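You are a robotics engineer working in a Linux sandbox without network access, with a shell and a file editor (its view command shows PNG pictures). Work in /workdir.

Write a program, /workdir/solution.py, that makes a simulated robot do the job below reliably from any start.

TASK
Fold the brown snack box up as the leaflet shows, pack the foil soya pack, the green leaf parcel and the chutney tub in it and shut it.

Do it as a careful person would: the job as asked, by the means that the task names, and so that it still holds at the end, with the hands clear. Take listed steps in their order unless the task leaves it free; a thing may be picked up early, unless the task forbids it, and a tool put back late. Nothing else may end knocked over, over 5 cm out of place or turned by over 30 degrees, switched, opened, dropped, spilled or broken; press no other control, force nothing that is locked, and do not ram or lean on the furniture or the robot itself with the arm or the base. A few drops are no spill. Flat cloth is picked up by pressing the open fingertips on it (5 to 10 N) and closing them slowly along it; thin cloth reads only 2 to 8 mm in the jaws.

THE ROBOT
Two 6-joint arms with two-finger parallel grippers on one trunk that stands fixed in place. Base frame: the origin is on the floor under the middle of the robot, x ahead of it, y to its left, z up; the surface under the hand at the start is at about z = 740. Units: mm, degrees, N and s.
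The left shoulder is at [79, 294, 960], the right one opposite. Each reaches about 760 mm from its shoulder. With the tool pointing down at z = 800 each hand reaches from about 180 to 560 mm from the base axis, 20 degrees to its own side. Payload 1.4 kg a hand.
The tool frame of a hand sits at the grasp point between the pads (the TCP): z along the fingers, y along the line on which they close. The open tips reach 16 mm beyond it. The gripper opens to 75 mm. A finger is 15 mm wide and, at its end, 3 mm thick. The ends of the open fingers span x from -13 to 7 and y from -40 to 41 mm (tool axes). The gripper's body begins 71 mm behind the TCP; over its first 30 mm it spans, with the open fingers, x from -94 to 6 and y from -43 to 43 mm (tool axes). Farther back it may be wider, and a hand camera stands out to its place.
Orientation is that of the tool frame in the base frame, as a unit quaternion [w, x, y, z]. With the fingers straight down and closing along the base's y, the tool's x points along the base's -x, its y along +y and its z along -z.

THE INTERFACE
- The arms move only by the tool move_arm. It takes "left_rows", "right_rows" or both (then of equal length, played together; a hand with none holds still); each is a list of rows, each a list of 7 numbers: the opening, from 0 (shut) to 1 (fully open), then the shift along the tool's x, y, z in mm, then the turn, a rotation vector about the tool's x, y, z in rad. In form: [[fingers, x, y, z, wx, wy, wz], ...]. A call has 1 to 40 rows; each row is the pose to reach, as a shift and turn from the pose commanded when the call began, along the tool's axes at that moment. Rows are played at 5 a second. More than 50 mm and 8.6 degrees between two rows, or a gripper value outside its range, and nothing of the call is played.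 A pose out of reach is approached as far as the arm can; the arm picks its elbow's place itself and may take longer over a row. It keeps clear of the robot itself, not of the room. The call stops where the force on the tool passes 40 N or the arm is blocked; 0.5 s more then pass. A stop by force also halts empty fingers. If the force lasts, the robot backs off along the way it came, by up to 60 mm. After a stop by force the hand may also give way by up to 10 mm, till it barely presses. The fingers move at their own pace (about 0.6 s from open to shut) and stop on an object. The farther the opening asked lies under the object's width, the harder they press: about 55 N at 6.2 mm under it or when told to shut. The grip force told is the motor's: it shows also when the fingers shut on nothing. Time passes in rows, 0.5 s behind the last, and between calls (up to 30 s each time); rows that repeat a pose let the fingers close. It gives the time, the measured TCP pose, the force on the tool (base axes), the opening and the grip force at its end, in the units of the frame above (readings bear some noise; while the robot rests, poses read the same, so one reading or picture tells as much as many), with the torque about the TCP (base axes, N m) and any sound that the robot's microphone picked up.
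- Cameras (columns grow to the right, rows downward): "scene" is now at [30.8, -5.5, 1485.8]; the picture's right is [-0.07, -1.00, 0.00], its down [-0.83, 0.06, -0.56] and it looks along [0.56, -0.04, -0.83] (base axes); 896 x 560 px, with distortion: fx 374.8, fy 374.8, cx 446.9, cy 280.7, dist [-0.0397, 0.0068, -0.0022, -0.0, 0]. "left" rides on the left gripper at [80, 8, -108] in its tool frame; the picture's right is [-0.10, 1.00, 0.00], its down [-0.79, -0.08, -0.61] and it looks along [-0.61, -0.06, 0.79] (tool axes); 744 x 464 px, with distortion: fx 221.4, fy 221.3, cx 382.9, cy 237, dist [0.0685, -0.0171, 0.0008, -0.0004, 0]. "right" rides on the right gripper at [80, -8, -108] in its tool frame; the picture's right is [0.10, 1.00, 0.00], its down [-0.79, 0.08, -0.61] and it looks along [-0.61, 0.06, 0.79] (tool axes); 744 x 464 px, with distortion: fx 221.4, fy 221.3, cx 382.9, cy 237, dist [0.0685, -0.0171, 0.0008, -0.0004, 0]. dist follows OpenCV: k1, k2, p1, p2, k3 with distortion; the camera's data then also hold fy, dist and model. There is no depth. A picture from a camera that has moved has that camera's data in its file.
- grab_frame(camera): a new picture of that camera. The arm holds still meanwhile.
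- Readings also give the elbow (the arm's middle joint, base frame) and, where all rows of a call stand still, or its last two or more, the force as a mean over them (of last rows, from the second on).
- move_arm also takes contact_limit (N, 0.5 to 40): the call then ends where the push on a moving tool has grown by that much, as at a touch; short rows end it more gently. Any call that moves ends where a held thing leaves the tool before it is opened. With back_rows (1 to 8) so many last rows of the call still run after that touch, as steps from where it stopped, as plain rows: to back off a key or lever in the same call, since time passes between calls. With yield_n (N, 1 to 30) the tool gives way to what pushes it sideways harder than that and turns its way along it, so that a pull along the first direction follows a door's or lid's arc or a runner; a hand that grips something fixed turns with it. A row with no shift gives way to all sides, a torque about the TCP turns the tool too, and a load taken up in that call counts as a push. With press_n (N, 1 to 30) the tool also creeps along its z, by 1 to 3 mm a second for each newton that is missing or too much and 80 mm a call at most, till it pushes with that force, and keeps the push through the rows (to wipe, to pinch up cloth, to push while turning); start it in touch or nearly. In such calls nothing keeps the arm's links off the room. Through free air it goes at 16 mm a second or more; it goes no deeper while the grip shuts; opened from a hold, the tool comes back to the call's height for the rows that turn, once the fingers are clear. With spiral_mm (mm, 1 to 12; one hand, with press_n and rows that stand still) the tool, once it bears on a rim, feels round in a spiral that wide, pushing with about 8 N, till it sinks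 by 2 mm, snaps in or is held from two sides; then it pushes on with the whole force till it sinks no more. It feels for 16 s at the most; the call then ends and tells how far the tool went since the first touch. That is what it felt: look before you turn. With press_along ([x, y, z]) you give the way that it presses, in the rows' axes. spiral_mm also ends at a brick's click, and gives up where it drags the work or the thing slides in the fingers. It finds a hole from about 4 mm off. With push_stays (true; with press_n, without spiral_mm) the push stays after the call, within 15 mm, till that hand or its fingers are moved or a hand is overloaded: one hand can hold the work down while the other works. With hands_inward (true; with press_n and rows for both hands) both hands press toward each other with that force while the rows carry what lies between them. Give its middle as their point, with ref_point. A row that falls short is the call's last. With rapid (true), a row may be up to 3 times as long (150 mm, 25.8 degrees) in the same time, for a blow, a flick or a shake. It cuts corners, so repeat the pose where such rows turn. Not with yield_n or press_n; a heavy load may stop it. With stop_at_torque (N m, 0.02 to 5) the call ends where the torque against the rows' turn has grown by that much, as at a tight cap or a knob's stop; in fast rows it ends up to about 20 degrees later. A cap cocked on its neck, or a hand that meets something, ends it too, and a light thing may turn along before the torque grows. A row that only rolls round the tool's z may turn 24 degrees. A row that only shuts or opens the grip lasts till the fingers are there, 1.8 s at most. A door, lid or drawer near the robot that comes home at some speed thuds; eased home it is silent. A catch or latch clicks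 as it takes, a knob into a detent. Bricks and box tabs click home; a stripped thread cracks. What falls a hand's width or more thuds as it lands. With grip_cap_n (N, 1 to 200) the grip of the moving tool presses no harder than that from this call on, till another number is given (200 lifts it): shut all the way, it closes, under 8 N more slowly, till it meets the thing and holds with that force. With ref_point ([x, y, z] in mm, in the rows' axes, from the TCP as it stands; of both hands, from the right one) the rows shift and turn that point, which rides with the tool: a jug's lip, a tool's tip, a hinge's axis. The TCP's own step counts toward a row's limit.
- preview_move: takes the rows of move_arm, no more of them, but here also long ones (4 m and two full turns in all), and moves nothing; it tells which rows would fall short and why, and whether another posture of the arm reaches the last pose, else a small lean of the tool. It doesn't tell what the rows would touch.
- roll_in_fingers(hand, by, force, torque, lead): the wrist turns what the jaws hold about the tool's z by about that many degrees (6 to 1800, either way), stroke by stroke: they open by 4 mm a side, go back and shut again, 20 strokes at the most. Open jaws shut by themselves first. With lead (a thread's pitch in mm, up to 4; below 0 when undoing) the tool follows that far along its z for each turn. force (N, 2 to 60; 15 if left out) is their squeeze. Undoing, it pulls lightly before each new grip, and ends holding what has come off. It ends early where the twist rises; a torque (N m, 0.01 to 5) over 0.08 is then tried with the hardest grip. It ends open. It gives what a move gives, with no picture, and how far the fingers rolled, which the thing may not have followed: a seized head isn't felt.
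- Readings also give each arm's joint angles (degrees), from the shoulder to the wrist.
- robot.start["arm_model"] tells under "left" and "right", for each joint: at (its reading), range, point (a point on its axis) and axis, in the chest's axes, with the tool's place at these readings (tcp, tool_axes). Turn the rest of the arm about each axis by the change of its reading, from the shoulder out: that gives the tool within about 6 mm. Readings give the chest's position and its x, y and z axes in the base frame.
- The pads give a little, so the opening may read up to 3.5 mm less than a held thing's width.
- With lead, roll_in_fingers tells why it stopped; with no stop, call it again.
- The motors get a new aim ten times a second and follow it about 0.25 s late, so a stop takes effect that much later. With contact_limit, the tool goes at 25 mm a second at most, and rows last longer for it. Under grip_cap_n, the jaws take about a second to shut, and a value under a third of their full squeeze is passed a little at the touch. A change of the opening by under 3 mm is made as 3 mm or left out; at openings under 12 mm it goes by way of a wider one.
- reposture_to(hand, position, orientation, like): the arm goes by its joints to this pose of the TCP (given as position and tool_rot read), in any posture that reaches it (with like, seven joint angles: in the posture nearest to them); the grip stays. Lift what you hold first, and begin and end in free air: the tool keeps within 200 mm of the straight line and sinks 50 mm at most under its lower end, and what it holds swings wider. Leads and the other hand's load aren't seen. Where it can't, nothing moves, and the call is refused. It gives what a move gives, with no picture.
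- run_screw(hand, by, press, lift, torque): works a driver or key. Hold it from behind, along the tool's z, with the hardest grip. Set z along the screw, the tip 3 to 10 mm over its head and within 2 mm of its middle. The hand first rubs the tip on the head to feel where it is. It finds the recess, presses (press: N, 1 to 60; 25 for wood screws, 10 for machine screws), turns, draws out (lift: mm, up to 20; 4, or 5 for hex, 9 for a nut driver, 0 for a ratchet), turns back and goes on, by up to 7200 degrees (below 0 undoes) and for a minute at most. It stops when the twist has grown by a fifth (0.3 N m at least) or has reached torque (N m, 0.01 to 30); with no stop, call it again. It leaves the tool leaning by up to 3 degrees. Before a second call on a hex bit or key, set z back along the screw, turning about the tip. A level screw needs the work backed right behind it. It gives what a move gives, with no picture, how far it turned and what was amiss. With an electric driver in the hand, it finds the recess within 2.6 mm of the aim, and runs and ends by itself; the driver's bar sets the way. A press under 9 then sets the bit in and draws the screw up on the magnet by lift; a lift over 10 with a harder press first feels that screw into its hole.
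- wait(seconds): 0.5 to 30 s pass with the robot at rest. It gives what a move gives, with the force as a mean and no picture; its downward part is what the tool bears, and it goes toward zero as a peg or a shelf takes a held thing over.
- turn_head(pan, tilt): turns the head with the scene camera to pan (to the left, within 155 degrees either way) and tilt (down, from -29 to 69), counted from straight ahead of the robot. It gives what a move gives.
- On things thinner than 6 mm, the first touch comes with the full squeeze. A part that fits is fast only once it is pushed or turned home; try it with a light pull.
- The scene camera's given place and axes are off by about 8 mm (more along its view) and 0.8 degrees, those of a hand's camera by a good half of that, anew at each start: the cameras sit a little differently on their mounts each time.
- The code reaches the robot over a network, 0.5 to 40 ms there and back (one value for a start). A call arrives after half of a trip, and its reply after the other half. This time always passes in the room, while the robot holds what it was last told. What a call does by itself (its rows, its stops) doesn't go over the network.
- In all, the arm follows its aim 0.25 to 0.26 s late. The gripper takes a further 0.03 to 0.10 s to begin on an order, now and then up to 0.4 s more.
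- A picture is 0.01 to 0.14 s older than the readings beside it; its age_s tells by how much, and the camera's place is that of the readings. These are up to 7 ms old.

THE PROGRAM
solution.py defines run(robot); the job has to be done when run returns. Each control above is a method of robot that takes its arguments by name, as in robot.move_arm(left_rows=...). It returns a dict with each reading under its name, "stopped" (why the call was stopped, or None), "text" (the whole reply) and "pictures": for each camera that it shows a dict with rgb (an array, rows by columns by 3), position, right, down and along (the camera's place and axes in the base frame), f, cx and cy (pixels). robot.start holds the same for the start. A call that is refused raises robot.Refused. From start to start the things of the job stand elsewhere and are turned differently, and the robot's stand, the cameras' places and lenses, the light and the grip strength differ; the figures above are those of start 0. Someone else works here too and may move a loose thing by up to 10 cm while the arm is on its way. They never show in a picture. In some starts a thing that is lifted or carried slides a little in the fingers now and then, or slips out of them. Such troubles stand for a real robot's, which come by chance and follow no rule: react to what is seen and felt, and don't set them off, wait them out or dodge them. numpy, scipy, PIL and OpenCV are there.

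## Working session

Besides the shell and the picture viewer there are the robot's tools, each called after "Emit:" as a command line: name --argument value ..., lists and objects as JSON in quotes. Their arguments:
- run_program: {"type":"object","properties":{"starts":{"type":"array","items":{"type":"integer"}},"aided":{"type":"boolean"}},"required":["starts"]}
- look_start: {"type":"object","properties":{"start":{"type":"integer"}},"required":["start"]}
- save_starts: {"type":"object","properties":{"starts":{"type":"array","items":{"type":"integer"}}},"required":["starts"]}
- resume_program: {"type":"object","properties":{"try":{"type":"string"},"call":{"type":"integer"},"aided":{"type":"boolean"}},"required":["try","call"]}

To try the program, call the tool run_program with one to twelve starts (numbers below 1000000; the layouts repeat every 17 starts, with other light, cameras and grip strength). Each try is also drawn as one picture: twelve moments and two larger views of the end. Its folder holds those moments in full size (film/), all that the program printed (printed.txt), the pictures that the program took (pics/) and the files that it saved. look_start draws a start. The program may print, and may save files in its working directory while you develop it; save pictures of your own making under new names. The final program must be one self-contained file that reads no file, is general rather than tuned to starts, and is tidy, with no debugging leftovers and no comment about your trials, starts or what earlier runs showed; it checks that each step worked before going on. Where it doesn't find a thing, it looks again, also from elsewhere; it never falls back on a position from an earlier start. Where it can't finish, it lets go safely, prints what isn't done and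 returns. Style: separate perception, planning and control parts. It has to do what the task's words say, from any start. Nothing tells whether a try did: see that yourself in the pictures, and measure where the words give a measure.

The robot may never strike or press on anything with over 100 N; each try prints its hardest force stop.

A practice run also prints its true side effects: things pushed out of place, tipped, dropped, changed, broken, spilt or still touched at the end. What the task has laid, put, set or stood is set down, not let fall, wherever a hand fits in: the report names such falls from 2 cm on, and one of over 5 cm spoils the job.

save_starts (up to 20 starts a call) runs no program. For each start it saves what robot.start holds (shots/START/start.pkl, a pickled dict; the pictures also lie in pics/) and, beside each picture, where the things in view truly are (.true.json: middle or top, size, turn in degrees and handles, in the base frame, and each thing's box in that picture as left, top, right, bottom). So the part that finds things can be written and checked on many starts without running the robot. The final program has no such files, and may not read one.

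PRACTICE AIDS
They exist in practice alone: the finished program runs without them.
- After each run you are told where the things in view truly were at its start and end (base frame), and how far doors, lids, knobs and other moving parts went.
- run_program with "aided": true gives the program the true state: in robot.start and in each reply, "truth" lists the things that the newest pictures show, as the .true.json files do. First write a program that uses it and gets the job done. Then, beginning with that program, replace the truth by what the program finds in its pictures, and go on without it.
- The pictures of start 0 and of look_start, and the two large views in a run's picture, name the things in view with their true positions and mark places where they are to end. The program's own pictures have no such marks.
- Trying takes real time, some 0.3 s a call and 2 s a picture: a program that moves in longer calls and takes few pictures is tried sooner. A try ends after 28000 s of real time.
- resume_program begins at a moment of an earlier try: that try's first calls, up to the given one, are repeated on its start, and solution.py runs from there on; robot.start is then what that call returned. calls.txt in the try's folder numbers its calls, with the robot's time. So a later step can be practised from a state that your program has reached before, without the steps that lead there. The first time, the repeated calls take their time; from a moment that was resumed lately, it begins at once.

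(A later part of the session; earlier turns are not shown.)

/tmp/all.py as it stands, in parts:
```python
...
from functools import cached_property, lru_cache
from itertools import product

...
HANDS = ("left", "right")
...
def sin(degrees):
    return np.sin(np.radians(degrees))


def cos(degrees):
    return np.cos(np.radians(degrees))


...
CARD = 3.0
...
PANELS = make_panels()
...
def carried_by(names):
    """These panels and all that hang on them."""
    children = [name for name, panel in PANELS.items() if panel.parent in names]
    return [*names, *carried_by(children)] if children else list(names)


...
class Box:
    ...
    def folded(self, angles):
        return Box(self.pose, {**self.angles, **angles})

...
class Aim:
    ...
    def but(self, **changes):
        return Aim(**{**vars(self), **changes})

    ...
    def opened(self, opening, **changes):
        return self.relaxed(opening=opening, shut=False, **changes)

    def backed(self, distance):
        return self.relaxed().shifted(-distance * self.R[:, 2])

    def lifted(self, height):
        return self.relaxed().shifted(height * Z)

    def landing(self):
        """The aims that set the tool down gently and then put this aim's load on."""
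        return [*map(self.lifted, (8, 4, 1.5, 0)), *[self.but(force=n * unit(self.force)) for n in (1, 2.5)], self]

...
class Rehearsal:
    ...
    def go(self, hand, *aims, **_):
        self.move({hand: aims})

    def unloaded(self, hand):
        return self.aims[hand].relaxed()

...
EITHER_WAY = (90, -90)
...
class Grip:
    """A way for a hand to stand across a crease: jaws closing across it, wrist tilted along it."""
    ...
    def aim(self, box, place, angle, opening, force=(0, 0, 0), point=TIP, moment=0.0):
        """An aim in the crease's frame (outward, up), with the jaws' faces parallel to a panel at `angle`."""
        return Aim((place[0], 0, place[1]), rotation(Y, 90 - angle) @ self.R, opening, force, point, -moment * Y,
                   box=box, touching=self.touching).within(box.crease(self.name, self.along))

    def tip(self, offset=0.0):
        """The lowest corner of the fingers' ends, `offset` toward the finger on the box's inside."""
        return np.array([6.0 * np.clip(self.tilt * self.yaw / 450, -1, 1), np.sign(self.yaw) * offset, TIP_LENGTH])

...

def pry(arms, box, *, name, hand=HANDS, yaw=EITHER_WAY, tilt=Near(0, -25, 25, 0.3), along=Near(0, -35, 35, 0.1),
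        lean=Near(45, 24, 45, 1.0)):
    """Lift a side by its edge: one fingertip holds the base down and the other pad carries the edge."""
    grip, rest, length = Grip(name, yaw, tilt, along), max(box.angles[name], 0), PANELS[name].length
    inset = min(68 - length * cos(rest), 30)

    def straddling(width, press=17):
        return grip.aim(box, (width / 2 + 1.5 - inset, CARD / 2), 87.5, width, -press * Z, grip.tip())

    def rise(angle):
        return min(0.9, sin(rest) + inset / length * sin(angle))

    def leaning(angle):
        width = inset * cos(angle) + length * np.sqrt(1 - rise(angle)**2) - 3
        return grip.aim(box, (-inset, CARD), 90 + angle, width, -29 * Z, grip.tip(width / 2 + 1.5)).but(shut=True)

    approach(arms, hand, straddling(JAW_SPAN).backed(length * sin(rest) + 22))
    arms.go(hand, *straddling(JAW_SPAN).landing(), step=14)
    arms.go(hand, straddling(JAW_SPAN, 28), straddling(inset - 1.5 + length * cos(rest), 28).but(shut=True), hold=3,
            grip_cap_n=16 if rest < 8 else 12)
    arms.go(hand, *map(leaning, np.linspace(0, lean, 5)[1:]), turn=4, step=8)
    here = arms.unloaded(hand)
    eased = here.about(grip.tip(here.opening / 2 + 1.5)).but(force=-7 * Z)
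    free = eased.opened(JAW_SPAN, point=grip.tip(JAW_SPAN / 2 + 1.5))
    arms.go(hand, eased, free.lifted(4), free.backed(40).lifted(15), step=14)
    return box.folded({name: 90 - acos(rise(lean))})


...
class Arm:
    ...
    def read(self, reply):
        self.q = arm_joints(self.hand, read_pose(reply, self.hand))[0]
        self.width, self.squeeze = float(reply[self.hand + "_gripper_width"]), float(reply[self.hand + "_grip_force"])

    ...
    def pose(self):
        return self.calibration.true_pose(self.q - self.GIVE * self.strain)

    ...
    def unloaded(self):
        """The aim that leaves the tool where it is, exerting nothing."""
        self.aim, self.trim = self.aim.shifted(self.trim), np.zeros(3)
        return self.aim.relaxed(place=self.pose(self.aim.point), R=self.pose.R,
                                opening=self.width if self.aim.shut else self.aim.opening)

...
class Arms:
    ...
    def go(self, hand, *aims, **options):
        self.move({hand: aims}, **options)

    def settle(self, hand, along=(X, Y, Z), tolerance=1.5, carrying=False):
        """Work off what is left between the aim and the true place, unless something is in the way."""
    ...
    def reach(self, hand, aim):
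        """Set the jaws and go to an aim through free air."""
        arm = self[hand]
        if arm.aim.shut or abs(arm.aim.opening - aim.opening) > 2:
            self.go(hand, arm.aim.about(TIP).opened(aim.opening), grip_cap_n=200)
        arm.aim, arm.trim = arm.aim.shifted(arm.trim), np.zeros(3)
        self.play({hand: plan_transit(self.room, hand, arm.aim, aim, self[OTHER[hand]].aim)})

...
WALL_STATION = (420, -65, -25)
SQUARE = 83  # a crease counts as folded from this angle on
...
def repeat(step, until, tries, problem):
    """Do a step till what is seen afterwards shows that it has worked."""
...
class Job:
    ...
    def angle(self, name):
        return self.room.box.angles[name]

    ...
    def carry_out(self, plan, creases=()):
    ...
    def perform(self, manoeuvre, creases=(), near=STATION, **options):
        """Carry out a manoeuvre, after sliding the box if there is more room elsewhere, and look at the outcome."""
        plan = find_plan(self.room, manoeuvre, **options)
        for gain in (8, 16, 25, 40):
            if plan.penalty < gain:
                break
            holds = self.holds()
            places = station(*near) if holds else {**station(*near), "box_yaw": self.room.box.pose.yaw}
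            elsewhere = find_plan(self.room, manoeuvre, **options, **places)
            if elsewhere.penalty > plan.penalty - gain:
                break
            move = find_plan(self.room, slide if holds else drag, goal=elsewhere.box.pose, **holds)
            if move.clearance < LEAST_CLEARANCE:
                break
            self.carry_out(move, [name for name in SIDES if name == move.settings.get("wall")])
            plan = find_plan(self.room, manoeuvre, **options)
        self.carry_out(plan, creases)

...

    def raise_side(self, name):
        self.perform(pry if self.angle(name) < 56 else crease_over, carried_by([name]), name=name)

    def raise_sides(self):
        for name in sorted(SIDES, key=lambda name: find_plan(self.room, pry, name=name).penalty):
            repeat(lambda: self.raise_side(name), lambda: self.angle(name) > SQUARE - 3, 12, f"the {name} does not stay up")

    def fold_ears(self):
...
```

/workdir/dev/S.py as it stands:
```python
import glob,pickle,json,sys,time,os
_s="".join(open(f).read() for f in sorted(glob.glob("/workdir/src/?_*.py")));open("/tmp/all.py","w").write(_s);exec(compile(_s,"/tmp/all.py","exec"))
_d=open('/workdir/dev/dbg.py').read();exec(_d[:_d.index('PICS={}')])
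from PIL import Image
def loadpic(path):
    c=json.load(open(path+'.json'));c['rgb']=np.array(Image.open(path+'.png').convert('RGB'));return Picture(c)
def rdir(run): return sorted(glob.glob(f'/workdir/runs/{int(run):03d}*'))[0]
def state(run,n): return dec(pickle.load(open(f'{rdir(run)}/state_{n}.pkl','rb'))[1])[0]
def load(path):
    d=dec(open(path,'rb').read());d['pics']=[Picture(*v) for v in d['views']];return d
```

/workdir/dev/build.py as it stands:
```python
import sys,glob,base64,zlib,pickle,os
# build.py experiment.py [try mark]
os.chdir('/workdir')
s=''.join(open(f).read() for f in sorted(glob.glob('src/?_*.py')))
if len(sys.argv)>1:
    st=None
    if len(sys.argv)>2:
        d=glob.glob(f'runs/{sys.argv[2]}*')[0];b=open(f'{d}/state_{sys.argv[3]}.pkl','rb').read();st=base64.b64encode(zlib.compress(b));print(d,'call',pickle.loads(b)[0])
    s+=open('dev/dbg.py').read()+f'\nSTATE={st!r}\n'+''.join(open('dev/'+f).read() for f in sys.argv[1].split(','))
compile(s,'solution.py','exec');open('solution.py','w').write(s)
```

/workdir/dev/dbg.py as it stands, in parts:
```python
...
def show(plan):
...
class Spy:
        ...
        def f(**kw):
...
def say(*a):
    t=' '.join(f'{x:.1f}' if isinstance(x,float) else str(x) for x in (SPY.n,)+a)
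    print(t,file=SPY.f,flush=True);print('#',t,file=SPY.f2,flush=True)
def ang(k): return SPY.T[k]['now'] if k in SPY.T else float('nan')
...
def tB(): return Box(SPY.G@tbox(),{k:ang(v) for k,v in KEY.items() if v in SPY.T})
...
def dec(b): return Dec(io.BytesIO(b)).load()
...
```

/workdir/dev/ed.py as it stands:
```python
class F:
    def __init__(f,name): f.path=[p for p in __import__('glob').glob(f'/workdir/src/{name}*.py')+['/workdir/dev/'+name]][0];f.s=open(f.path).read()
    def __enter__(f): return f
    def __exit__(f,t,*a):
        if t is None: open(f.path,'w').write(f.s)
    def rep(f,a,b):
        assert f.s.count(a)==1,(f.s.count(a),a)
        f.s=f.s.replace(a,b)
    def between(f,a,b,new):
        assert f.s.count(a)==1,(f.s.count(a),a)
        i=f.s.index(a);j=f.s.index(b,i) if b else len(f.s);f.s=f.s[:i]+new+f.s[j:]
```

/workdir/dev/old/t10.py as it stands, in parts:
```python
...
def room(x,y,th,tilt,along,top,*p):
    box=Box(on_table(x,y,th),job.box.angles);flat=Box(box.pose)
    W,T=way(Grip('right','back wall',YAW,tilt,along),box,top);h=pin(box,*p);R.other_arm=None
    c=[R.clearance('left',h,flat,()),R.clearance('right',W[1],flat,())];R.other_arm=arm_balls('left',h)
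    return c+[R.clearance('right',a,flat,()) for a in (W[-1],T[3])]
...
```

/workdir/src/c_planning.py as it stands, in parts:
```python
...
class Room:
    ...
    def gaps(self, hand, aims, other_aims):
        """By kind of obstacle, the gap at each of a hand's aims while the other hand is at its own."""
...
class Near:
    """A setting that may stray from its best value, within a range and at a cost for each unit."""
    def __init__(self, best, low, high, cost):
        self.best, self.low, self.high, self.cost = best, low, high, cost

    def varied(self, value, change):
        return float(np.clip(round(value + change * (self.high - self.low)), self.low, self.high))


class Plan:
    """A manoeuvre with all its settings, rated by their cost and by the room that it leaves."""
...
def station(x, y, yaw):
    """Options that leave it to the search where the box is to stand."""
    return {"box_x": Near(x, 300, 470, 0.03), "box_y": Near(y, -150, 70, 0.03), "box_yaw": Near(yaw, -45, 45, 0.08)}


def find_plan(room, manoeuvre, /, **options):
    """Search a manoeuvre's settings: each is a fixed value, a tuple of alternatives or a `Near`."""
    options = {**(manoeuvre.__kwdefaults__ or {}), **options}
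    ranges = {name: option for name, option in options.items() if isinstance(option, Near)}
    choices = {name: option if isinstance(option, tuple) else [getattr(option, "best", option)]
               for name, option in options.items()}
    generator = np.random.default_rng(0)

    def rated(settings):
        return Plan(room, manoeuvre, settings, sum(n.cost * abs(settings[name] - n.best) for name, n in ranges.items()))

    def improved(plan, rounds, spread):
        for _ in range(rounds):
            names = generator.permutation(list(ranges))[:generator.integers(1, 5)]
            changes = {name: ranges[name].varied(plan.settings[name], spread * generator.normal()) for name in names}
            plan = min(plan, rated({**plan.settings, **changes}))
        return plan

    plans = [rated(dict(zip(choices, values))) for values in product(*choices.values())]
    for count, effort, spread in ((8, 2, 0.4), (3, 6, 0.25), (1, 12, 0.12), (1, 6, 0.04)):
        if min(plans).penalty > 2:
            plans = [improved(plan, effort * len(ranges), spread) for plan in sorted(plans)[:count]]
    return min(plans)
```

```bash
cd /workdir/dev; cat > x.py <<'E'
def experiment(job):
    arms=job.arms;hand='left';name='right side';length=PANELS[name].length
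    def trial(label,tilt=25,cap=16,a0=87.5,press=28,inset=15.6,lean=16,transfer=False,along=-23,lp=29,push=0):
        box=job.room.box=tB().folded({name:0});grip=Grip(name,90,tilt,along)
        def straddling(width,press=17): return grip.aim(box,(width/2+1.5-inset,CARD/2),a0,width,-press*Z,grip.tip())
        def leaning(angle):
            width=inset*cos(angle)+length*np.sqrt(1-(inset/length*sin(angle))**2)-3
            return grip.aim(box,(-inset,CARD),90+angle,width,(push,0,-lp),grip.tip(width/2+1.5)).but(shut=True)
        o=[label]
        def note():
            r=SPY.log[-1][2];o.append('| w%.1f g%.0f RS%.1f T%.2f'%(r['left_gripper_width'],r['left_grip_force'],ang('RS'),box.pose.R[:,1]@r['left_ft_torque']))
        try:
            arms.reach(hand,straddling(75).backed(22));arms.settle(hand)
            arms.go(hand,*straddling(75).landing(),step=14)
            arms.go(hand,straddling(75,press),straddling(inset-1.5+length,press).but(shut=True),hold=3,grip_cap_n=cap);note()
            if transfer: arms.go(hand,leaning(-2.5));note();arms.go(hand,leaning(0));note();arms.go(hand,leaning(4));note()
            arms.go(hand,leaning(11),leaning(lean),turn=4,step=8);note()
        except Interrupted: o.append('INT')
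        here=arms.unloaded(hand);arms.go(hand,here.but(force=-7*Z),here.opened(75).lifted(4),here.opened(75).lifted(25));say(*o)
    trial('base');trial('transfer',transfer=True);trial('cap24',cap=24);trial('cap10',cap=10,press=16);trial('a85',a0=85)
    trial('tilt15',tilt=15,along=0);trial('inset10',inset=10);trial('inset19',inset=19);trial('cap32',cap=32)
E
python build.py x.py 081_start17 108
```

```text
runs/081_start17 call 108
```

Emit:
resume_program --try "081_start17" --call 108 --aided true

```text
start 17: the program ran to its end; ended at 278 s after 91 calls; force stops 0; side effects: none; picture: runs/083_start17/film.png
truly, at the start (base frame, mm): brown snack box middle [456.0, -72.0, 741.0], turned -165.0 degrees; foil soya pack middle [407.0, 190.0, 750.0], turned 29.0 degrees; brown snack box inside top [456.0, -74.0, 743.0], turned -165.0 degrees; green leaf parcel middle [540.0, 312.0, 750.0], turned 55.0 degrees; chutney tub middle [661.0, 146.0, 750.0], turned -19.0 degrees; brown snack box inner wall middle [409.0, 99.0, 741.0], turned to -0.0 degrees (shut 90.0, open 0.0); brown snack box right side middle [346.0, -102.0, 741.0], turned to 0.0 degrees (shut 90.0, open 0.0); brown snack box right front ear middle [316.0, 11.0, 741.0], turned to -0.0 degrees (shut 90.0, open 0.0); brown snack box wall top middle [417.0, 71.0, 741.0], turned to -0.0 degrees (shut 90.0, open 0.0); brown snack box right back ear middle [378.0, -215.0, 741.0], turned to 0.0 degrees (shut 90.0, open 0.0); brown snack box front wall middle [425.0, 42.0, 741.0], turned to -0.0 degrees (shut 90.0, open 0.0); brown snack box left front ear middle [534.0, 71.0, 741.0], turned to -0.0 degrees (shut 90.0, open 0.0); brown snack box back wall middle [487.0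, -186.0, 741.0], turned to -0.0 degrees (shut 90.0, open 0.0); brown snack box right lid wing middle [418.0, -326.0, 741.0], turned to 0.0 degrees (shut 90.0, open 0.0); brown snack box left side middle [565.0, -43.0, 741.0], turned to 0.0 degrees (shut 90.0, open 0.0); brown snack box lid middle [516.0, -295.0, 741.0], turned to 0.0 degrees (shut 90.0, open 0.0)
truly, at the end (base frame, mm): brown snack box middle [447.0, -48.0, 742.0], turned -170.0 degrees; foil soya pack middle [367.0, 267.0, 750.0], turned 0.0 degrees; brown snack box inside top [448.0, -49.0, 743.0], turned -170.0 degrees; green leaf parcel middle [540.0, 312.0, 750.0], turned 55.0 degrees; chutney tub middle [485.0, 218.0, 750.0], turned -35.0 degrees; brown snack box right side middle [337.0, -67.0, 748.0], turned to 13.7 degrees (shut 90.0, open 0.0); brown snack box right front ear middle [316.0, 48.0, 748.0], turned to 0.3 degrees (shut 90.0, open 0.0); brown snack box right back ear middle [357.0, -183.0, 748.0], turned to 0.2 degrees (shut 90.0, open 0.0); brown snack box front wall middle [427.0, 69.0, 742.0], turned to 0.6 degrees (shut 90.0, open 0.0); brown snack box wall top middle [422.0, 98.0, 742.0], turned to -0.0 degrees (shut 90.0, open 0.0); brown snack box inner wall middle [416.0, 127.0, 742.0], turned to 0.0 degrees (shut 90.0, open 0.0); brown snack box back wall middle [468.0, -164.0, 741.0], turned to -0.0 degrees (shut 90.0, open 0.0); brown snack box left side middle [559.0, -28.0, 742.0], turned to 0.0 degrees (shut 90.0, open 0.0); brown snack box left front ear middle [538.0, 88.0, 742.0], turned to 0.0 degrees (shut 90.0, open 0.0); brown snack box right lid wing middle [387.0, -297.0, 742.0], turned to 0.4 degrees (shut 90.0, open 0.0); brown snack box left back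 ear middle [579.0, -144.0, 742.0], turned to 0.1 degrees (shut 90.0, open 0.0)
truly, parts that move: brown snack box inner wall turns from 90 (shut) to 0 (open) degrees: -0 at the start, -0 to -0 on the way, 0 at the end; brown snack box right side turns from 90 (shut) to 0 (open) degrees: 0 at the start, 0 to 39.5 on the way, 13.7 at the end; brown snack box right front ear turns from 90 (shut) to 0 (open) degrees: -0 at the start, -0 to 0.3 on the way, 0.3 at the end; brown snack box wall top turns from 90 (shut) to 0 (open) degrees: -0 at the start, -0 to -0 on the way, -0 at the end; brown snack box right back ear turns from 90 (shut) to 0 (open) degrees: 0 at the start, 0 to 0.2 on the way, 0.2 at the end; brown snack box front wall turns from 90 (shut) to 0 (open) degrees: -0 at the start, -0 to 0.6 on the way, 0.6 at the end; brown snack box left front ear turns from 90 (shut) to 0 (open) degrees: -0 at the start, -0 to -0 on the way, 0 at the end; brown snack box back wall turns from 90 (shut) to 0 (open) degrees: -0 at the start, -0 to 0.1 on the way, -0 at the end
```

```bash
cd /workdir/dev; bash L 083
```

```text
/workdir/runs/083_start17
118 base | w65.9 g10 RS-0.0 T-0.26 | w50.0 g0 RS2.2 T-0.48
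125 !  stop row 1 (left hand): blocked (outside)
129 transfer | w67.6 g12 RS2.2 T-0.43 | w64.0 g0 RS3.3 T-0.17 | w16.2 g0 RS0.1 T-0.14 | w0.0 g24 RS0.1 T0.04 | w0.0 g24 RS0.1 T0.12
139 cap24 | w54.6 g3 RS2.0 T-0.30 | w37.8 g0 RS0.5 T-0.38
149 cap10 | w65.3 g6 RS2.6 T-0.37 | w39.5 g0 RS2.9 T-0.34
159 a85 | w65.1 g12 RS2.9 T-0.49 | w54.2 g7 RS26.9 T-0.72
169 tilt15 | w64.5 g16 RS6.9 T-0.77 | w56.1 g8 RS30.9 T-0.76
179 inset10 | w60.7 g12 RS10.6 T-0.66 | w49.8 g12 RS32.1 T-0.69
189 inset19 | w69.9 g10 RS12.1 T-0.60 | w57.3 g7 RS36.6 T-0.67
199 cap32 | w48.9 g11 RS17.3 T-0.47 | w41.6 g30 RS39.5 T-0.70
199 end t=277 cpu=0 @(461,-55,742,9,t0) RS=14 tub(499,210,750,t0) soya(381,259,750,t0) leaf(555,303,750,t0)
```

```bash
cd /workdir/dev; python - <<'E'
from ed import F
with F('x.py') as f:
    f.rep("arms.go(hand,leaning(11),leaning(lean),turn=4,step=8);note()","arms.go(hand,leaning(3),turn=2,step=4,hold=2);note()")
    f.rep("o=[label]","o=[label,ang('RS')]")
    f.rep("trial('base');trial('transfer',transfer=True);trial('cap24',cap=24);trial('cap10',cap=10,press=16);trial('a85',a0=85)","trial('a85',a0=85);trial('a83',a0=83);trial('base');trial('t15',tilt=15,along=0)")
    f.rep("trial('tilt15',tilt=15,along=0);trial('inset10',inset=10);trial('inset19',inset=19);trial('cap32',cap=32)","trial('t15a85',tilt=15,along=0,a0=85);trial('t8',tilt=8,along=0);trial('base');trial('a85',a0=85);trial('cap8',cap=8,a0=85,press=12)")
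E
python build.py x.py 081_start17 108
```

```text
runs/081_start17 call 108
```

Emit:
resume_program --try "081_start17" --call 108 --aided true

```text
start 17: the program ran to its end; ended at 273 s after 81 calls; force stops 0; side effects: none; picture: runs/084_start17/film.png
truly, at the start (base frame, mm): brown snack box middle [456.0, -72.0, 741.0], turned -165.0 degrees; foil soya pack middle [407.0, 190.0, 750.0], turned 29.0 degrees; brown snack box inside top [456.0, -74.0, 743.0], turned -165.0 degrees; green leaf parcel middle [540.0, 312.0, 750.0], turned 55.0 degrees; chutney tub middle [661.0, 146.0, 750.0], turned -19.0 degrees; brown snack box inner wall middle [409.0, 99.0, 741.0], turned to -0.0 degrees (shut 90.0, open 0.0); brown snack box right side middle [346.0, -102.0, 741.0], turned to 0.0 degrees (shut 90.0, open 0.0); brown snack box right front ear middle [316.0, 11.0, 741.0], turned to -0.0 degrees (shut 90.0, open 0.0); brown snack box wall top middle [417.0, 71.0, 741.0], turned to -0.0 degrees (shut 90.0, open 0.0); brown snack box right back ear middle [378.0, -215.0, 741.0], turned to 0.0 degrees (shut 90.0, open 0.0); brown snack box front wall middle [425.0, 42.0, 741.0], turned to -0.0 degrees (shut 90.0, open 0.0); brown snack box left front ear middle [534.0, 71.0, 741.0], turned to -0.0 degrees (shut 90.0, open 0.0); brown snack box back wall middle [487.0, -186.0, 741.0], turned to -0.0 degrees (shut 90.0, open 0.0); brown snack box right lid wing middle [418.0, -326.0, 741.0], turned to 0.0 degrees (shut 90.0, open 0.0); brown snack box left side middle [565.0, -43.0, 741.0], turned to 0.0 degrees (shut 90.0, open 0.0); brown snack box lid middle [516.0, -295.0, 741.0], turned to 0.0 degrees (shut 90.0, open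 0.0)
truly, at the end (base frame, mm): brown snack box middle [412.0, -68.0, 742.0], turned -162.0 degrees; foil soya pack middle [367.0, 267.0, 750.0], turned 0.0 degrees; brown snack box inside top [412.0, -70.0, 743.0], turned -162.0 degrees; green leaf parcel middle [540.0, 312.0, 750.0], turned 55.0 degrees; chutney tub middle [485.0, 218.0, 750.0], turned -35.0 degrees; brown snack box right side middle [304.0, -103.0, 742.0], turned to 0.0 degrees (shut 90.0, open 0.0); brown snack box right front ear middle [268.0, 9.0, 742.0], turned to 0.0 degrees (shut 90.0, open 0.0); brown snack box front wall middle [375.0, 45.0, 742.0], turned to 0.0 degrees (shut 90.0, open 0.0); brown snack box right back ear middle [341.0, -215.0, 742.0], turned to 0.1 degrees (shut 90.0, open 0.0); brown snack box wall top middle [366.0, 73.0, 742.0], turned to -0.0 degrees (shut 90.0, open 0.0); brown snack box inner wall middle [357.0, 101.0, 742.0], turned to -0.0 degrees (shut 90.0, open 0.0); brown snack box back wall middle [448.0, -180.0, 741.0], turned to -0.0 degrees (shut 90.0, open 0.0); brown snack box left side middle [519.0, -33.0, 742.0], turned to 0.0 degrees (shut 90.0, open 0.0); brown snack box left front ear middle [483.0, 79.0, 742.0], turned to 0.0 degrees (shut 90.0, open 0.0); brown snack box right lid wing middle [387.0, -323.0, 742.0], turned to 0.0 degrees (shut 90.0, open 0.0); brown snack box left back ear middle [556.0, -145.0, 742.0], turned to 0.0 degrees (shut 90.0, open 0.0)
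truly, parts that move: brown snack box inner wall turns from 90 (shut) to 0 (open) degrees: -0 at the start, -0 to -0 on the way, -0 at the end; brown snack box right side turns from 90 (shut) to 0 (open) degrees: 0 at the start, 0 to 12.7 on the way, 0 at the end; brown snack box right front ear turns from 90 (shut) to 0 (open) degrees: -0 at the start, -0 to -0 on the way, 0 at the end; brown snack box wall top turns from 90 (shut) to 0 (open) degrees: -0 at the start, -0 to -0 on the way, -0 at the end; brown snack box right back ear turns from 90 (shut) to 0 (open) degrees: 0 at the start, 0 to 0.1 on the way, 0.1 at the end; brown snack box front wall turns from 90 (shut) to 0 (open) degrees: -0 at the start, -0 to -0 on the way, 0 at the end; brown snack box left front ear turns from 90 (shut) to 0 (open) degrees: -0 at the start, -0 to -0 on the way, 0 at the end; brown snack box back wall turns from 90 (shut) to 0 (open) degrees: -0 at the start, -0 to -0 on the way, -0 at the end
```

```bash
cd /workdir/dev; bash L 084
```

```text
/workdir/runs/084_start17
113 a85 0.0 | w61.7 g8 RS0.0 T0.11 | w59.6 g13 RS8.0 T-0.89
121 a83 -0.0 | w57.3 g2 RS0.0 T0.52 | w53.1 g11 RS8.5 T-0.78
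128 !  stop row 6 (left hand): blocked (outside)
129 base 0.0 | w67.0 g9 RS0.0 T-0.37 | w62.4 g0 RS0.2 T-0.26
139 t15 0.2 | w64.5 g12 RS0.1 T-0.58 | w64.0 g11 RS8.7 T-1.02
149 t15a85 0.0 | w63.0 g6 RS0.0 T-0.10 | w61.3 g14 RS9.3 T-0.99
159 t8 0.0 | w60.9 g6 RS0.1 T-0.47 | w60.3 g12 RS8.2 T-1.08
168 !  stop row 6 (left hand): blocked (outside)
169 base 0.0 | w66.6 g14 RS0.3 T-0.83 | w61.3 g0 RS-0.0 T-0.16
178 !  stop row 7 (left hand): blocked (outside)
179 a85 0.0 | w63.8 g15 RS0.3 T-0.80 | w60.5 g7 RS12.7 T-0.42
188 !  stop row 9 (left hand): blocked (outside)
189 cap8 0.0 | w63.6 g6 RS0.9 T-0.27 | w63.4 g5 RS9.5 T-0.45
189 end t=273 cpu=0 @(426,-75,742,17,t0) tub(499,210,750,t0) soya(381,259,750,t0) leaf(555,303,750,t0)
```

```bash
cd /workdir/dev; cat > /tmp/a.py <<'E'
from ed import F
with F('c') as f:
    s=open('/workdir/src/c_planning.py').read();old=s[s.index('def find_plan'):]
    f.rep(old,'''class Search:
    """Searches a manoeuvre's settings: each option is a fixed value, a tuple of alternatives or a `Near`."""

    def __init__(self, room, manoeuvre, options):
        self.room, self.manoeuvre = room, manoeuvre
        self.ranges = {name: option for name, option in options.items() if isinstance(option, Near)}
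        self.choices = {name: option if isinstance(option, tuple) else [getattr(option, "best", option)]
                        for name, option in options.items()}
        self.generator = np.random.default_rng(0)

    def rated(self, settings):
        cost = sum(near.cost * abs(settings[name] - near.best) for name, near in self.ranges.items())
        return Plan(self.room, self.manoeuvre, settings, cost)

    def first_plans(self):
        return [self.rated(dict(zip(self.choices, values))) for values in product(*self.choices.values())]

    def changed(self, plan, values):
        return self.rated({**plan.settings, **{name: self.ranges[name].nearest(value) for name, value in values}})

    def improved(self, plan, effort, spread):
        """Vary a few settings at a time and keep what is better."""
        for _ in range(effort * len(self.ranges)):
            names = self.generator.permutation(list(self.ranges))[:self.generator.integers(1, 5)]
            values = [self.generator.normal(plan.settings[name], spread * self.ranges[name].span) for name in names]
            plan = min(plan, self.changed(plan, zip(names, values)))
        return plan

    def evolved(self, plan):
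        """Vary all settings together, each round in the ways that did best before. Slow, but finds narrow gaps."""
        middle = np.array([plan.settings[name] for name in self.ranges], float)
        scatter = np.diag([(near.span / 4)**2 for near in self.ranges.values()])
        for _ in range(70):
            draws = self.generator.multivariate_normal(middle, scatter, 20)
            best = sorted(self.changed(plan, zip(self.ranges, values)) for values in draws)[:5]
            steps = np.array([[other.settings[name] for name in self.ranges] for other in best]) - middle
            middle, scatter = middle + steps.mean(0), 0.8 * scatter + 0.25 * steps.T @ steps / len(steps)
            plan = min(plan, best[0])
        return plan


def find_plan(room, manoeuvre, like=None, /, **options):
    """The best way found to carry out a manoeuvre. The settings of a plan `like` it are tried as well."""
    search = Search(room, manoeuvre, {**(manoeuvre.__kwdefaults__ or {}), **options})
    plans = search.first_plans()
    if like:
        plans.append(search.rated({name: like.settings[name] for name in search.choices}))
    for count, effort, spread in ((8, 2, 0.4), (3, 6, 0.25), (1, 12, 0.12), (1, 6, 0.04)):
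        plans.sort()
        if plans[0].penalty > 2:
            plans[:count] = [search.improved(plan, effort, spread) for plan in plans[:count]]
    for plan in sorted(plans)[:4]:
        if "box_x" in options and min(plans).clearance < -2:
            plans.append(search.evolved(plan))
    return min(plans)
''')
    f.rep('''        self.best, self.low, self.high, self.cost = best, low, high, cost

    def varied(self, value, change):
        return float(np.clip(round(value + change * (self.high - self.low)), self.low, self.high))
''','''        self.best, self.low, self.high, self.span, self.cost = best, low, high, high - low, cost

    def nearest(self, value):
        return float(np.clip(round(value), self.low, self.high))
''')
with F('d') as f:
    f.rep("def pry(arms, box, *, name, hand=HANDS, yaw=EITHER_WAY, tilt=Near(0, -25, 25, 0.3), along=Near(0, -35, 35, 0.1),\n        lean=Near(45, 24, 45, 1.0)):","def pry(arms, box, *, name, dip=2.5, hand=HANDS, yaw=EITHER_WAY, tilt=Near(0, -25, 25, 0.3),\n        along=Near(0, -35, 35, 0.1), lean=Near(45, 24, 45, 1.0)):")
    f.rep("""    inset = min(68 - length * cos(rest), 30)
""","""    inset = min(68 - length * cos(rest), 30)
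    stance = 90 - dip - abs(tilt) / 10 if rest < 8 else 87.5  # the outer finger must not ride up on flat card
""")
    f.rep("CARD / 2), 87.5, width","CARD / 2), stance, width")
with F('a') as f: f.rep("from itertools import product","from itertools import cycle, product")
with F('f') as f:
    f.rep("""        plan = find_plan(self.room, manoeuvre, **options)
        for gain""","""        plan, elsewhere = find_plan(self.room, manoeuvre, **options), None
        for gain""")
    f.rep("elsewhere = find_plan(self.room, manoeuvre, **options, **places)","elsewhere = find_plan(self.room, manoeuvre, holds and elsewhere, **options, **places)")
    f.rep("""            plan = find_plan(self.room, manoeuvre, **options)
        self.carry_out(plan, creases)""","""            plan = find_plan(self.room, manoeuvre, elsewhere, **options)
        self.carry_out(plan, creases)""")
    f.rep("""    def raise_side(self, name):
        self.perform(pry if self.angle(name) < 56 else crease_over, carried_by([name]), name=name)
""","""    def raise_side(self, name, dip):
        if self.angle(name) < 56:
            self.perform(pry, carried_by([name]), name=name, dip=dip)
        else:
            self.perform(crease_over, carried_by([name]), name=name)
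""")
    f.rep("""            repeat(lambda: self.raise_side(name), lambda: self.angle(name) > SQUARE - 3, 12, f"the {name} does not stay up")
""","""            dips = cycle((3, 5, 2, 4))
            repeat(lambda: self.raise_side(name, next(dips)), lambda: self.angle(name) > SQUARE - 3, 18,
                   f"the {name} does not stay up")
""")
E
python - </tmp/a.py; cat > /tmp/a.py <<'E'
from S import *
job=dec(pickle.load(open('../runs/081_start21/state_426.pkl','rb'))[1])[0]
print(job.leaflet.size, job.leaflet.pose((-70,0,-150)),job.leaflet.pose.yaw)
_e=Search.evolved
def ev(s,p):
    t=time.time();r=_e(s,p);print('  ',show(p)[15:],'\n ->',show(r)[15:],round(time.time()-t),flush=True);return r
Search.evolved=ev
p=find_plan(job.room,roll_front_wall,**station(*WALL_STATION));print(show(p),{k:round(v) for k,v in p.gaps.items() if v<12})
E
OMP_NUM_THREADS=1 python - </tmp/a.py
```

```text
[150.  441.7 320. ] [ 514.8 -232.8  740. ] 13.789062500000002
    tilt-36 along33 first_tilt-27 side_yaw90 side_tilt44 side_along-24 top_yaw-26 top_turn-6 top_tilt-3 top_lean22 top_along-62 box_x385 box_y-30 box_yaw-16 P93 BAL:-11 stand:-0 OA:0 
 ->  tilt-28 along35 first_tilt-11 side_yaw90 side_tilt31 side_along-25 top_yaw-26 top_turn-6 top_tilt7 top_lean22 top_along-59 box_x364 box_y-34 box_yaw-19 P67 BAS:-1 BAL:-1 OA:-1 16
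roll_front_wall tilt-28 along35 first_tilt-11 side_yaw90 side_tilt31 side_along-25 top_yaw-26 top_turn-6 top_tilt7 top_lean22 top_along-59 box_x364 box_y-34 box_yaw-19 P67 BAS:-1 BAL:-1 OA:-1 {'reach': 5, 'stand': 3, 'other arm': -1, 'chutney tub': 5, 'leaflet': 7, 'box and leaflet': -1, 'box and stand': -1}
```

```bash
cd /workdir/dev; (OMP_NUM_THREADS=1 Q=15 timeout 560 python dry.py 4 > /tmp/o1 2>&1 &  OMP_NUM_THREADS=1 Q=20 timeout 560 python dry.py 8,3 > /tmp/o2 2>&1; wait); cat /tmp/o1 /tmp/o2 | cut -c1-260
```

```text
LAYOUT 4 table 166.0 384.0 leaflet [ 515. -233.] 14 442
   set_a   set_a   set_a   pry   pry   pry   creas   slide   pry dip3 right yaw90 tilt-25 along35 lean40 RS P20 
   pry dip5 right yaw90 tilt-25 along29 lean41 RS P15 
   pry   creas   slide   fold_   fold_   fold_   fold_   slide left yaw90 ->(370,-20,-17) RS P13 BAL:-0 BACT:2
   roll_front_wall tilt-27 first_tilt-24 side_yaw90 top_yaw-26 top_turn-6 top_tilt4 top_lean22 top_along-62 P18 OA:2
   raise   fold_   slide   fold_   fold_   pack   pack   pack   shut_   calls 327 rows 3062 cpu 81
LAYOUT 8 table 301.0 336.0 leaflet [ 764. -175.] -4 438
   set_a   set_a   rake   rake   set_a   pry dip3 right yaw90 tilt-21 lean24 RS P27 
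   drag   pry   pry   creas   pry   pry   pry   creas   slide   fold_   fold_   fold_   fold_   slide   roll_   raise   slide   fold_   slide   fold_   fold_   pack   pack   pack   shut_   calls 347 rows 3247 cpu 64
LAYOUT 3 table 280.0 345.0 leaflet [ 662. -366.] -3 440
   set_a   set_a   drag   pry   pry   pry   creas   pry   pry   pry   creas   slide   fold_   fold_   fold_   fold_   slide   roll_   raise   slide   fold_   slide   fold_   fold_   pack   pack flip0 end180 spin-82 lean-30 leaf(580,238,-90) P42 reach:-6
   pack   shut_   calls 323 rows 3073 cpu 77
```

```bash
cd /workdir/dev; for d in ../runs/079* ../runs/081*; do grep -q DONE $d/log.txt && echo $(basename $d) $(tail -1 $d/log.txt | cut -d' ' -f6-); done; python build.py w.py
```

```text
079_start10 RS=89 LS=89 RFE=90 LFE=90 RBE=90 LBE=90 FW=90 WT=76 IW=103 BW=88 LID=93 RW=88 LW=88 FL=87 tub(405,-70,753,t0) soya(354,-11,753,t0) leaf(432,2,753,t0)
079_start11 RS=89 LS=90 RFE=90 LFE=90 RBE=90 LBE=90 FW=90 WT=81 IW=98 BW=88 LID=93 RW=88 LW=88 FL=87 tub(421,-71,753,t0) soya(369,-15,753,t0) leaf(448,0,753,t0)
079_start13 RS=89 LS=89 RFE=90 LFE=90 RBE=90 LBE=90 FW=90 WT=80 IW=99 BW=88 LID=93 RW=88 LW=88 FL=87 tub(403,-74,753,t0) soya(349,-13,753,t0) leaf(427,0,753,t0)
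079_start14 RS=89 LS=90 RFE=90 LFE=90 RBE=90 LBE=90 FW=90 WT=81 IW=98 BW=88 LID=92 RW=88 LW=89 FL=87 tub(399,-72,753,t0) soya(349,-12,753,t0) leaf(427,5,753,t0)
079_start2 RS=89 LS=91 RFE=90 LFE=90 RBE=90 LBE=90 FW=90 WT=79 IW=100 BW=88 LID=93 RW=88 LW=89 FL=87 tub(405,-76,753,t0) soya(355,-15,753,t0) leaf(433,-5,753,t0)
079_start3 RS=89 LS=90 RFE=90 LFE=90 RBE=90 LBE=90 FW=90 WT=79 IW=100 BW=88 LID=92 RW=88 LW=88 FL=87 tub(399,-70,753,t0) soya(348,-10,753,t0) leaf(430,-1,753,t0)
079_start5 RS=90 LS=90 RFE=90 LFE=90 RBE=90 LBE=90 FW=90 WT=79 IW=100 BW=88 LID=94 RW=88 LW=88 FL=86 tub(402,-75,753,t0) soya(348,-17,753,t0) leaf(426,-3,753,t0)
081_start20 RS=89 LS=90 RFE=90 LFE=90 RBE=90 LBE=90 FW=90 WT=80 IW=99 BW=88 LID=93 RW=88 LW=88 FL=87 tub(410,-73,753,t0) soya(359,-10,753,t0) leaf(434,1,753,t0)
081_start28 RS=90 LS=91 RFE=90 LFE=90 RBE=90 LBE=90 FW=90 WT=77 IW=102 BW=88 LID=94 RW=88 LW=89 FL=85 tub(404,-76,753,t0) soya(356,-9,753,t0) leaf(433,2,753,t0)
081_start33 RS=90 LS=90 RFE=90 LFE=90 RBE=90 LBE=90 FW=90 WT=78 IW=101 BW=88 LID=94 RW=88 LW=92 FL=85 tub(403,-72,753,t0) soya(353,-9,753,t0) leaf(430,-1,753,t0)
```

Emit:
run_program --starts '[17,21,25,29,35,40,41,43,49,19,27,31]' --aided true

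```text
start 17: the program ran to its end; ended at 1422 s after 770 calls; force stops 0; side effects: none; picture: runs/085_start17/film.png
truly, at the start (base frame, mm): brown snack box middle [456.0, -72.0, 741.0], turned -165.0 degrees; foil soya pack middle [407.0, 190.0, 750.0], turned 29.0 degrees; brown snack box inside top [456.0, -74.0, 743.0], turned -165.0 degrees; green leaf parcel middle [540.0, 312.0, 750.0], turned 55.0 degrees; chutney tub middle [661.0, 146.0, 750.0], turned -19.0 degrees; brown snack box inner wall middle [409.0, 99.0, 741.0], turned to -0.0 degrees (shut 90.0, open 0.0); brown snack box right side middle [346.0, -102.0, 741.0], turned to 0.0 degrees (shut 90.0, open 0.0); brown snack box right front ear middle [316.0, 11.0, 741.0], turned to -0.0 degrees (shut 90.0, open 0.0); brown snack box wall top middle [417.0, 71.0, 741.0], turned to -0.0 degrees (shut 90.0, open 0.0); brown snack box right back ear middle [378.0, -215.0, 741.0], turned to 0.0 degrees (shut 90.0, open 0.0); brown snack box front wall middle [425.0, 42.0, 741.0], turned to -0.0 degrees (shut 90.0, open 0.0); brown snack box left front ear middle [534.0, 71.0, 741.0], turned to -0.0 degrees (shut 90.0, open 0.0); brown snack box back wall middle [487.0, -186.0, 741.0], turned to -0.0 degrees (shut 90.0, open 0.0); brown snack box right lid wing middle [418.0, -326.0, 741.0], turned to 0.0 degrees (shut 90.0, open 0.0); brown snack box left side middle [565.0, -43.0, 741.0], turned to 0.0 degrees (shut 90.0, open 0.0); brown snack box lid middle [516.0, -295.0, 741.0], turned to 0.0 degrees (shut 90.0, open 0.0)
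truly, at the end (base frame, mm): brown snack box back wall middle [409.0, -103.0, 768.0], turned to 87.7 degrees (shut 90.0, open 0.0); brown snack box wall top middle [391.0, 77.0, 795.0], turned to 80.1 degrees (shut 90.0, open 0.0); brown snack box front wall middle [391.0, 80.0, 768.0], turned to 89.5 degrees (shut 90.0, open 0.0); brown snack box inner wall middle [391.0, 73.0, 770.0], turned to 99.0 degrees (shut 90.0, open 0.0); brown snack box lid flap middle [392.0, 69.0, 770.0], turned to 86.8 degrees (shut 90.0, open 0.0)
truly, parts that move: brown snack box inner wall turns from 90 (shut) to 0 (open) degrees: -0 at the start, -0 to 108.3 on the way, 99 at the end; brown snack box right side turns from 90 (shut) to 0 (open) degrees: 0 at the start, 0 to 144.2 on the way, 89.4 at the end; brown snack box right front ear turns from 90 (shut) to 0 (open) degrees: -0 at the start, -16.8 to 162.5 on the way, 89.6 at the end; brown snack box wall top turns from 90 (shut) to 0 (open) degrees: -0 at the start, -0.1 to 96.7 on the way, 80.1 at the end; brown snack box right back ear turns from 90 (shut) to 0 (open) degrees: 0 at the start, -17 to 162.6 on the way, 89.8 at the end; brown snack box front wall turns from 90 (shut) to 0 (open) degrees: -0 at the start, -1.2 to 90.4 on the way, 89.5 at the end; brown snack box left front ear turns from 90 (shut) to 0 (open) degrees: -0 at the start, -27.8 to 156.7 on the way, 89.6 at the end; brown snack box back wall turns from 90 (shut) to 0 (open) degrees: -0 at the start, -2.2 to 90.5 on the way, 87.7 at the end

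start 21: the program ran to its end; ended at 1394 s after 780 calls; force stops 0; side effects: none; picture: runs/085_start21/film.png
truly, at the start (base frame, mm): brown snack box middle [296.0, -70.0, 741.0], turned -179.0 degrees; foil soya pack middle [253.0, 212.0, 750.0], turned 150.0 degrees; brown snack box inside top [296.0, -72.0, 743.0], turned -179.0 degrees; green leaf parcel middle [410.0, 191.0, 750.0], turned -70.0 degrees; chutney tub middle [598.0, 119.0, 750.0], turned -119.0 degrees; brown snack box left side middle [409.0, -69.0, 741.0], turned to 0.0 degrees (shut 90.0, open 0.0); brown snack box back wall middle [297.0, -189.0, 741.0], turned to -0.0 degrees (shut 90.0, open 0.0); brown snack box front wall middle [294.0, 48.0, 741.0], turned to -0.0 degrees (shut 90.0, open 0.0); brown snack box left back ear middle [410.0, -186.0, 741.0], turned to 0.0 degrees (shut 90.0, open 0.0); brown snack box right side middle [182.0, -72.0, 741.0], turned to 0.0 degrees (shut 90.0, open 0.0); brown snack box inner wall middle [293.0, 107.0, 741.0], turned to -0.0 degrees (shut 90.0, open 0.0); brown snack box left front ear middle [407.0, 49.0, 741.0], turned to -0.0 degrees (shut 90.0, open 0.0); brown snack box wall top middle [294.0, 78.0, 741.0], turned to -0.0 degrees (shut 90.0, open 0.0); brown snack box right back ear middle [184.0, -189.0, 741.0], turned to 0.0 degrees (shut 90.0, open 0.0); brown snack box right front ear middle [181.0, 46.0, 741.0], turned to -0.0 degrees (shut 90.0, open 0.0); brown snack box lid middle [299.0, -302.0, 741.0], turned to 0.0 degrees (shut 90.0, open 0.0)
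truly, at the end (base frame, mm): brown snack box back wall middle [381.0, -94.0, 768.0], turned to 87.8 degrees (shut 90.0, open 0.0); brown snack box wall top middle [357.0, 85.0, 795.0], turned to 77.0 degrees (shut 90.0, open 0.0); brown snack box front wall middle [357.0, 88.0, 768.0], turned to 89.6 degrees (shut 90.0, open 0.0); brown snack box inner wall middle [358.0, 81.0, 770.0], turned to 102.0 degrees (shut 90.0, open 0.0); leaflet middle [611.0, -195.0, 873.0], turned -78.0 degrees; brown snack box lid flap middle [358.0, 77.0, 766.0], turned to 85.4 degrees (shut 90.0, open 0.0); cup rack middle [265.0, 835.0, 748.0], turned -90.0 degrees
truly, parts that move: brown snack box left side turns from 90 (shut) to 0 (open) degrees: 0 at the start, 0 to 144 on the way, 89.7 at the end; brown snack box back wall turns from 90 (shut) to 0 (open) degrees: -0 at the start, -1.7 to 90.5 on the way, 87.8 at the end; brown snack box front wall turns from 90 (shut) to 0 (open) degrees: -0 at the start, -0.5 to 90.4 on the way, 89.6 at the end; brown snack box left back ear turns from 90 (shut) to 0 (open) degrees: 0 at the start, -16.1 to 158.5 on the way, 90 at the end; brown snack box right side turns from 90 (shut) to 0 (open) degrees: 0 at the start, 0 to 146.5 on the way, 89.7 at the end; brown snack box inner wall turns from 90 (shut) to 0 (open) degrees: -0 at the start, -0 to 106.9 on the way, 102 at the end; brown snack box left front ear turns from 90 (shut) to 0 (open) degrees: -0 at the start, -16.1 to 162.8 on the way, 89.6 at the end; brown snack box wall top turns from 90 (shut) to 0 (open) degrees: -0 at the start, -0.2 to 85 on the way, 77 at the end

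start 25: the program ran to its end; ended at 1707 s after 937 calls; force stops 0; side effects: none; picture: runs/085_start25/film.png
truly, at the start (base frame, mm): brown snack box middle [531.0, -222.0, 741.0], turned 171.0 degrees; foil soya pack middle [488.0, 217.0, 750.0], turned 140.0 degrees; brown snack box inside top [531.0, -224.0, 743.0], turned 171.0 degrees; green leaf parcel middle [473.0, 99.0, 750.0], turned 20.0 degrees; chutney tub middle [680.0, 16.0, 750.0], turned -6.0 degrees; brown snack box right side middle [419.0, -205.0, 741.0], turned to 0.0 degrees (shut 90.0, open 0.0); brown snack box right front ear middle [438.0, -89.0, 741.0], turned to -0.0 degrees (shut 90.0, open 0.0); brown snack box right back ear middle [401.0, -321.0, 741.0], turned to 0.0 degrees (shut 90.0, open 0.0); brown snack box front wall middle [549.0, -106.0, 741.0], turned to -0.0 degrees (shut 90.0, open 0.0); cup rack middle [415.0, 785.0, 748.0], turned -90.0 degrees; brown snack box wall top middle [554.0, -76.0, 741.0], turned to -0.0 degrees (shut 90.0, open 0.0); brown snack box back wall middle [513.0, -339.0, 741.0], turned to -0.0 degrees (shut 90.0, open 0.0); brown snack box inner wall middle [559.0, -47.0, 741.0], turned to -0.0 degrees (shut 90.0, open 0.0); brown snack box right lid wing middle [393.0, -438.0, 741.0], turned to 0.0 degrees (shut 90.0, open 0.0); brown snack box lid middle [495.0, -451.0, 741.0], turned to 0.0 degrees (shut 90.0, open 0.0); brown snack box left side middle [643.0, -240.0, 741.0], turned to 0.0 degrees (shut 90.0, open 0.0)
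truly, at the end (base frame, mm): brown snack box middle [406.0, 79.0, 741.0], turned -174.0 degrees; foil soya pack middle [369.0, 84.0, 753.0], turned 82.0 degrees; brown snack box inside top [406.0, 77.0, 743.0], turned -174.0 degrees; green leaf parcel middle [444.0, 102.0, 753.0], turned -71.0 degrees; chutney tub middle [421.0, 21.0, 753.0], turned -26.0 degrees; brown snack box wall top middle [397.0, 167.0, 795.0], turned to 80.9 degrees (shut 90.0, open 0.0); brown snack box lid flap middle [426.0, -113.0, 946.0], turned to 77.7 degrees (shut 90.0, open 0.0); brown snack box right lid wing middle [339.0, -82.0, 867.0], turned to 85.9 degrees (shut 90.0, open 0.0); brown snack box front wall middle [397.0, 170.0, 768.0], turned to 89.6 degrees (shut 90.0, open 0.0); brown snack box inner wall middle [398.0, 163.0, 769.0], turned to 98.2 degrees (shut 90.0, open 0.0); brown snack box lid middle [423.0, -91.0, 855.0], turned to 19.1 degrees (shut 90.0, open 0.0); cup rack middle [415.0, 785.0, 748.0], turned -90.0 degrees; brown snack box right side middle [319.0, 70.0, 768.0], turned to 88.7 degrees (shut 90.0, open 0.0)
truly, parts that move: brown snack box right side turns from 90 (shut) to 0 (open) degrees: 0 at the start, 0 to 142.9 on the way, 88.7 at the end; brown snack box right front ear turns from 90 (shut) to 0 (open) degrees: -0 at the start, -12.9 to 162.4 on the way, 89.9 at the end; brown snack box right back ear turns from 90 (shut) to 0 (open) degrees: 0 at the start, -12.9 to 162.6 on the way, 97.5 at the end; brown snack box front wall turns from 90 (shut) to 0 (open) degrees: -0 at the start, -2.5 to 90.4 on the way, 89.6 at the end; brown snack box wall top turns from 90 (shut) to 0 (open) degrees: -0 at the start, -0.1 to 96.9 on the way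, 80.9 at the end; brown snack box back wall turns from 90 (shut) to 0 (open) degrees: -0 at the start, -2.2 to 90.8 on the way, 61.5 at the end; brown snack box inner wall turns from 90 (shut) to 0 (open) degrees: -0 at the start, -0 to 109.9 on the way, 98.2 at the end; brown snack box right lid wing turns from 90 (shut) to 0 (open) degrees: 0 at the start, 0 to 152.6 on the way, 85.9 at the end

start 29: the program ran to its end; ended at 1613 s after 855 calls; force stops 2, the hardest at 55 N; side effects: none; picture: runs/085_start29/film.png
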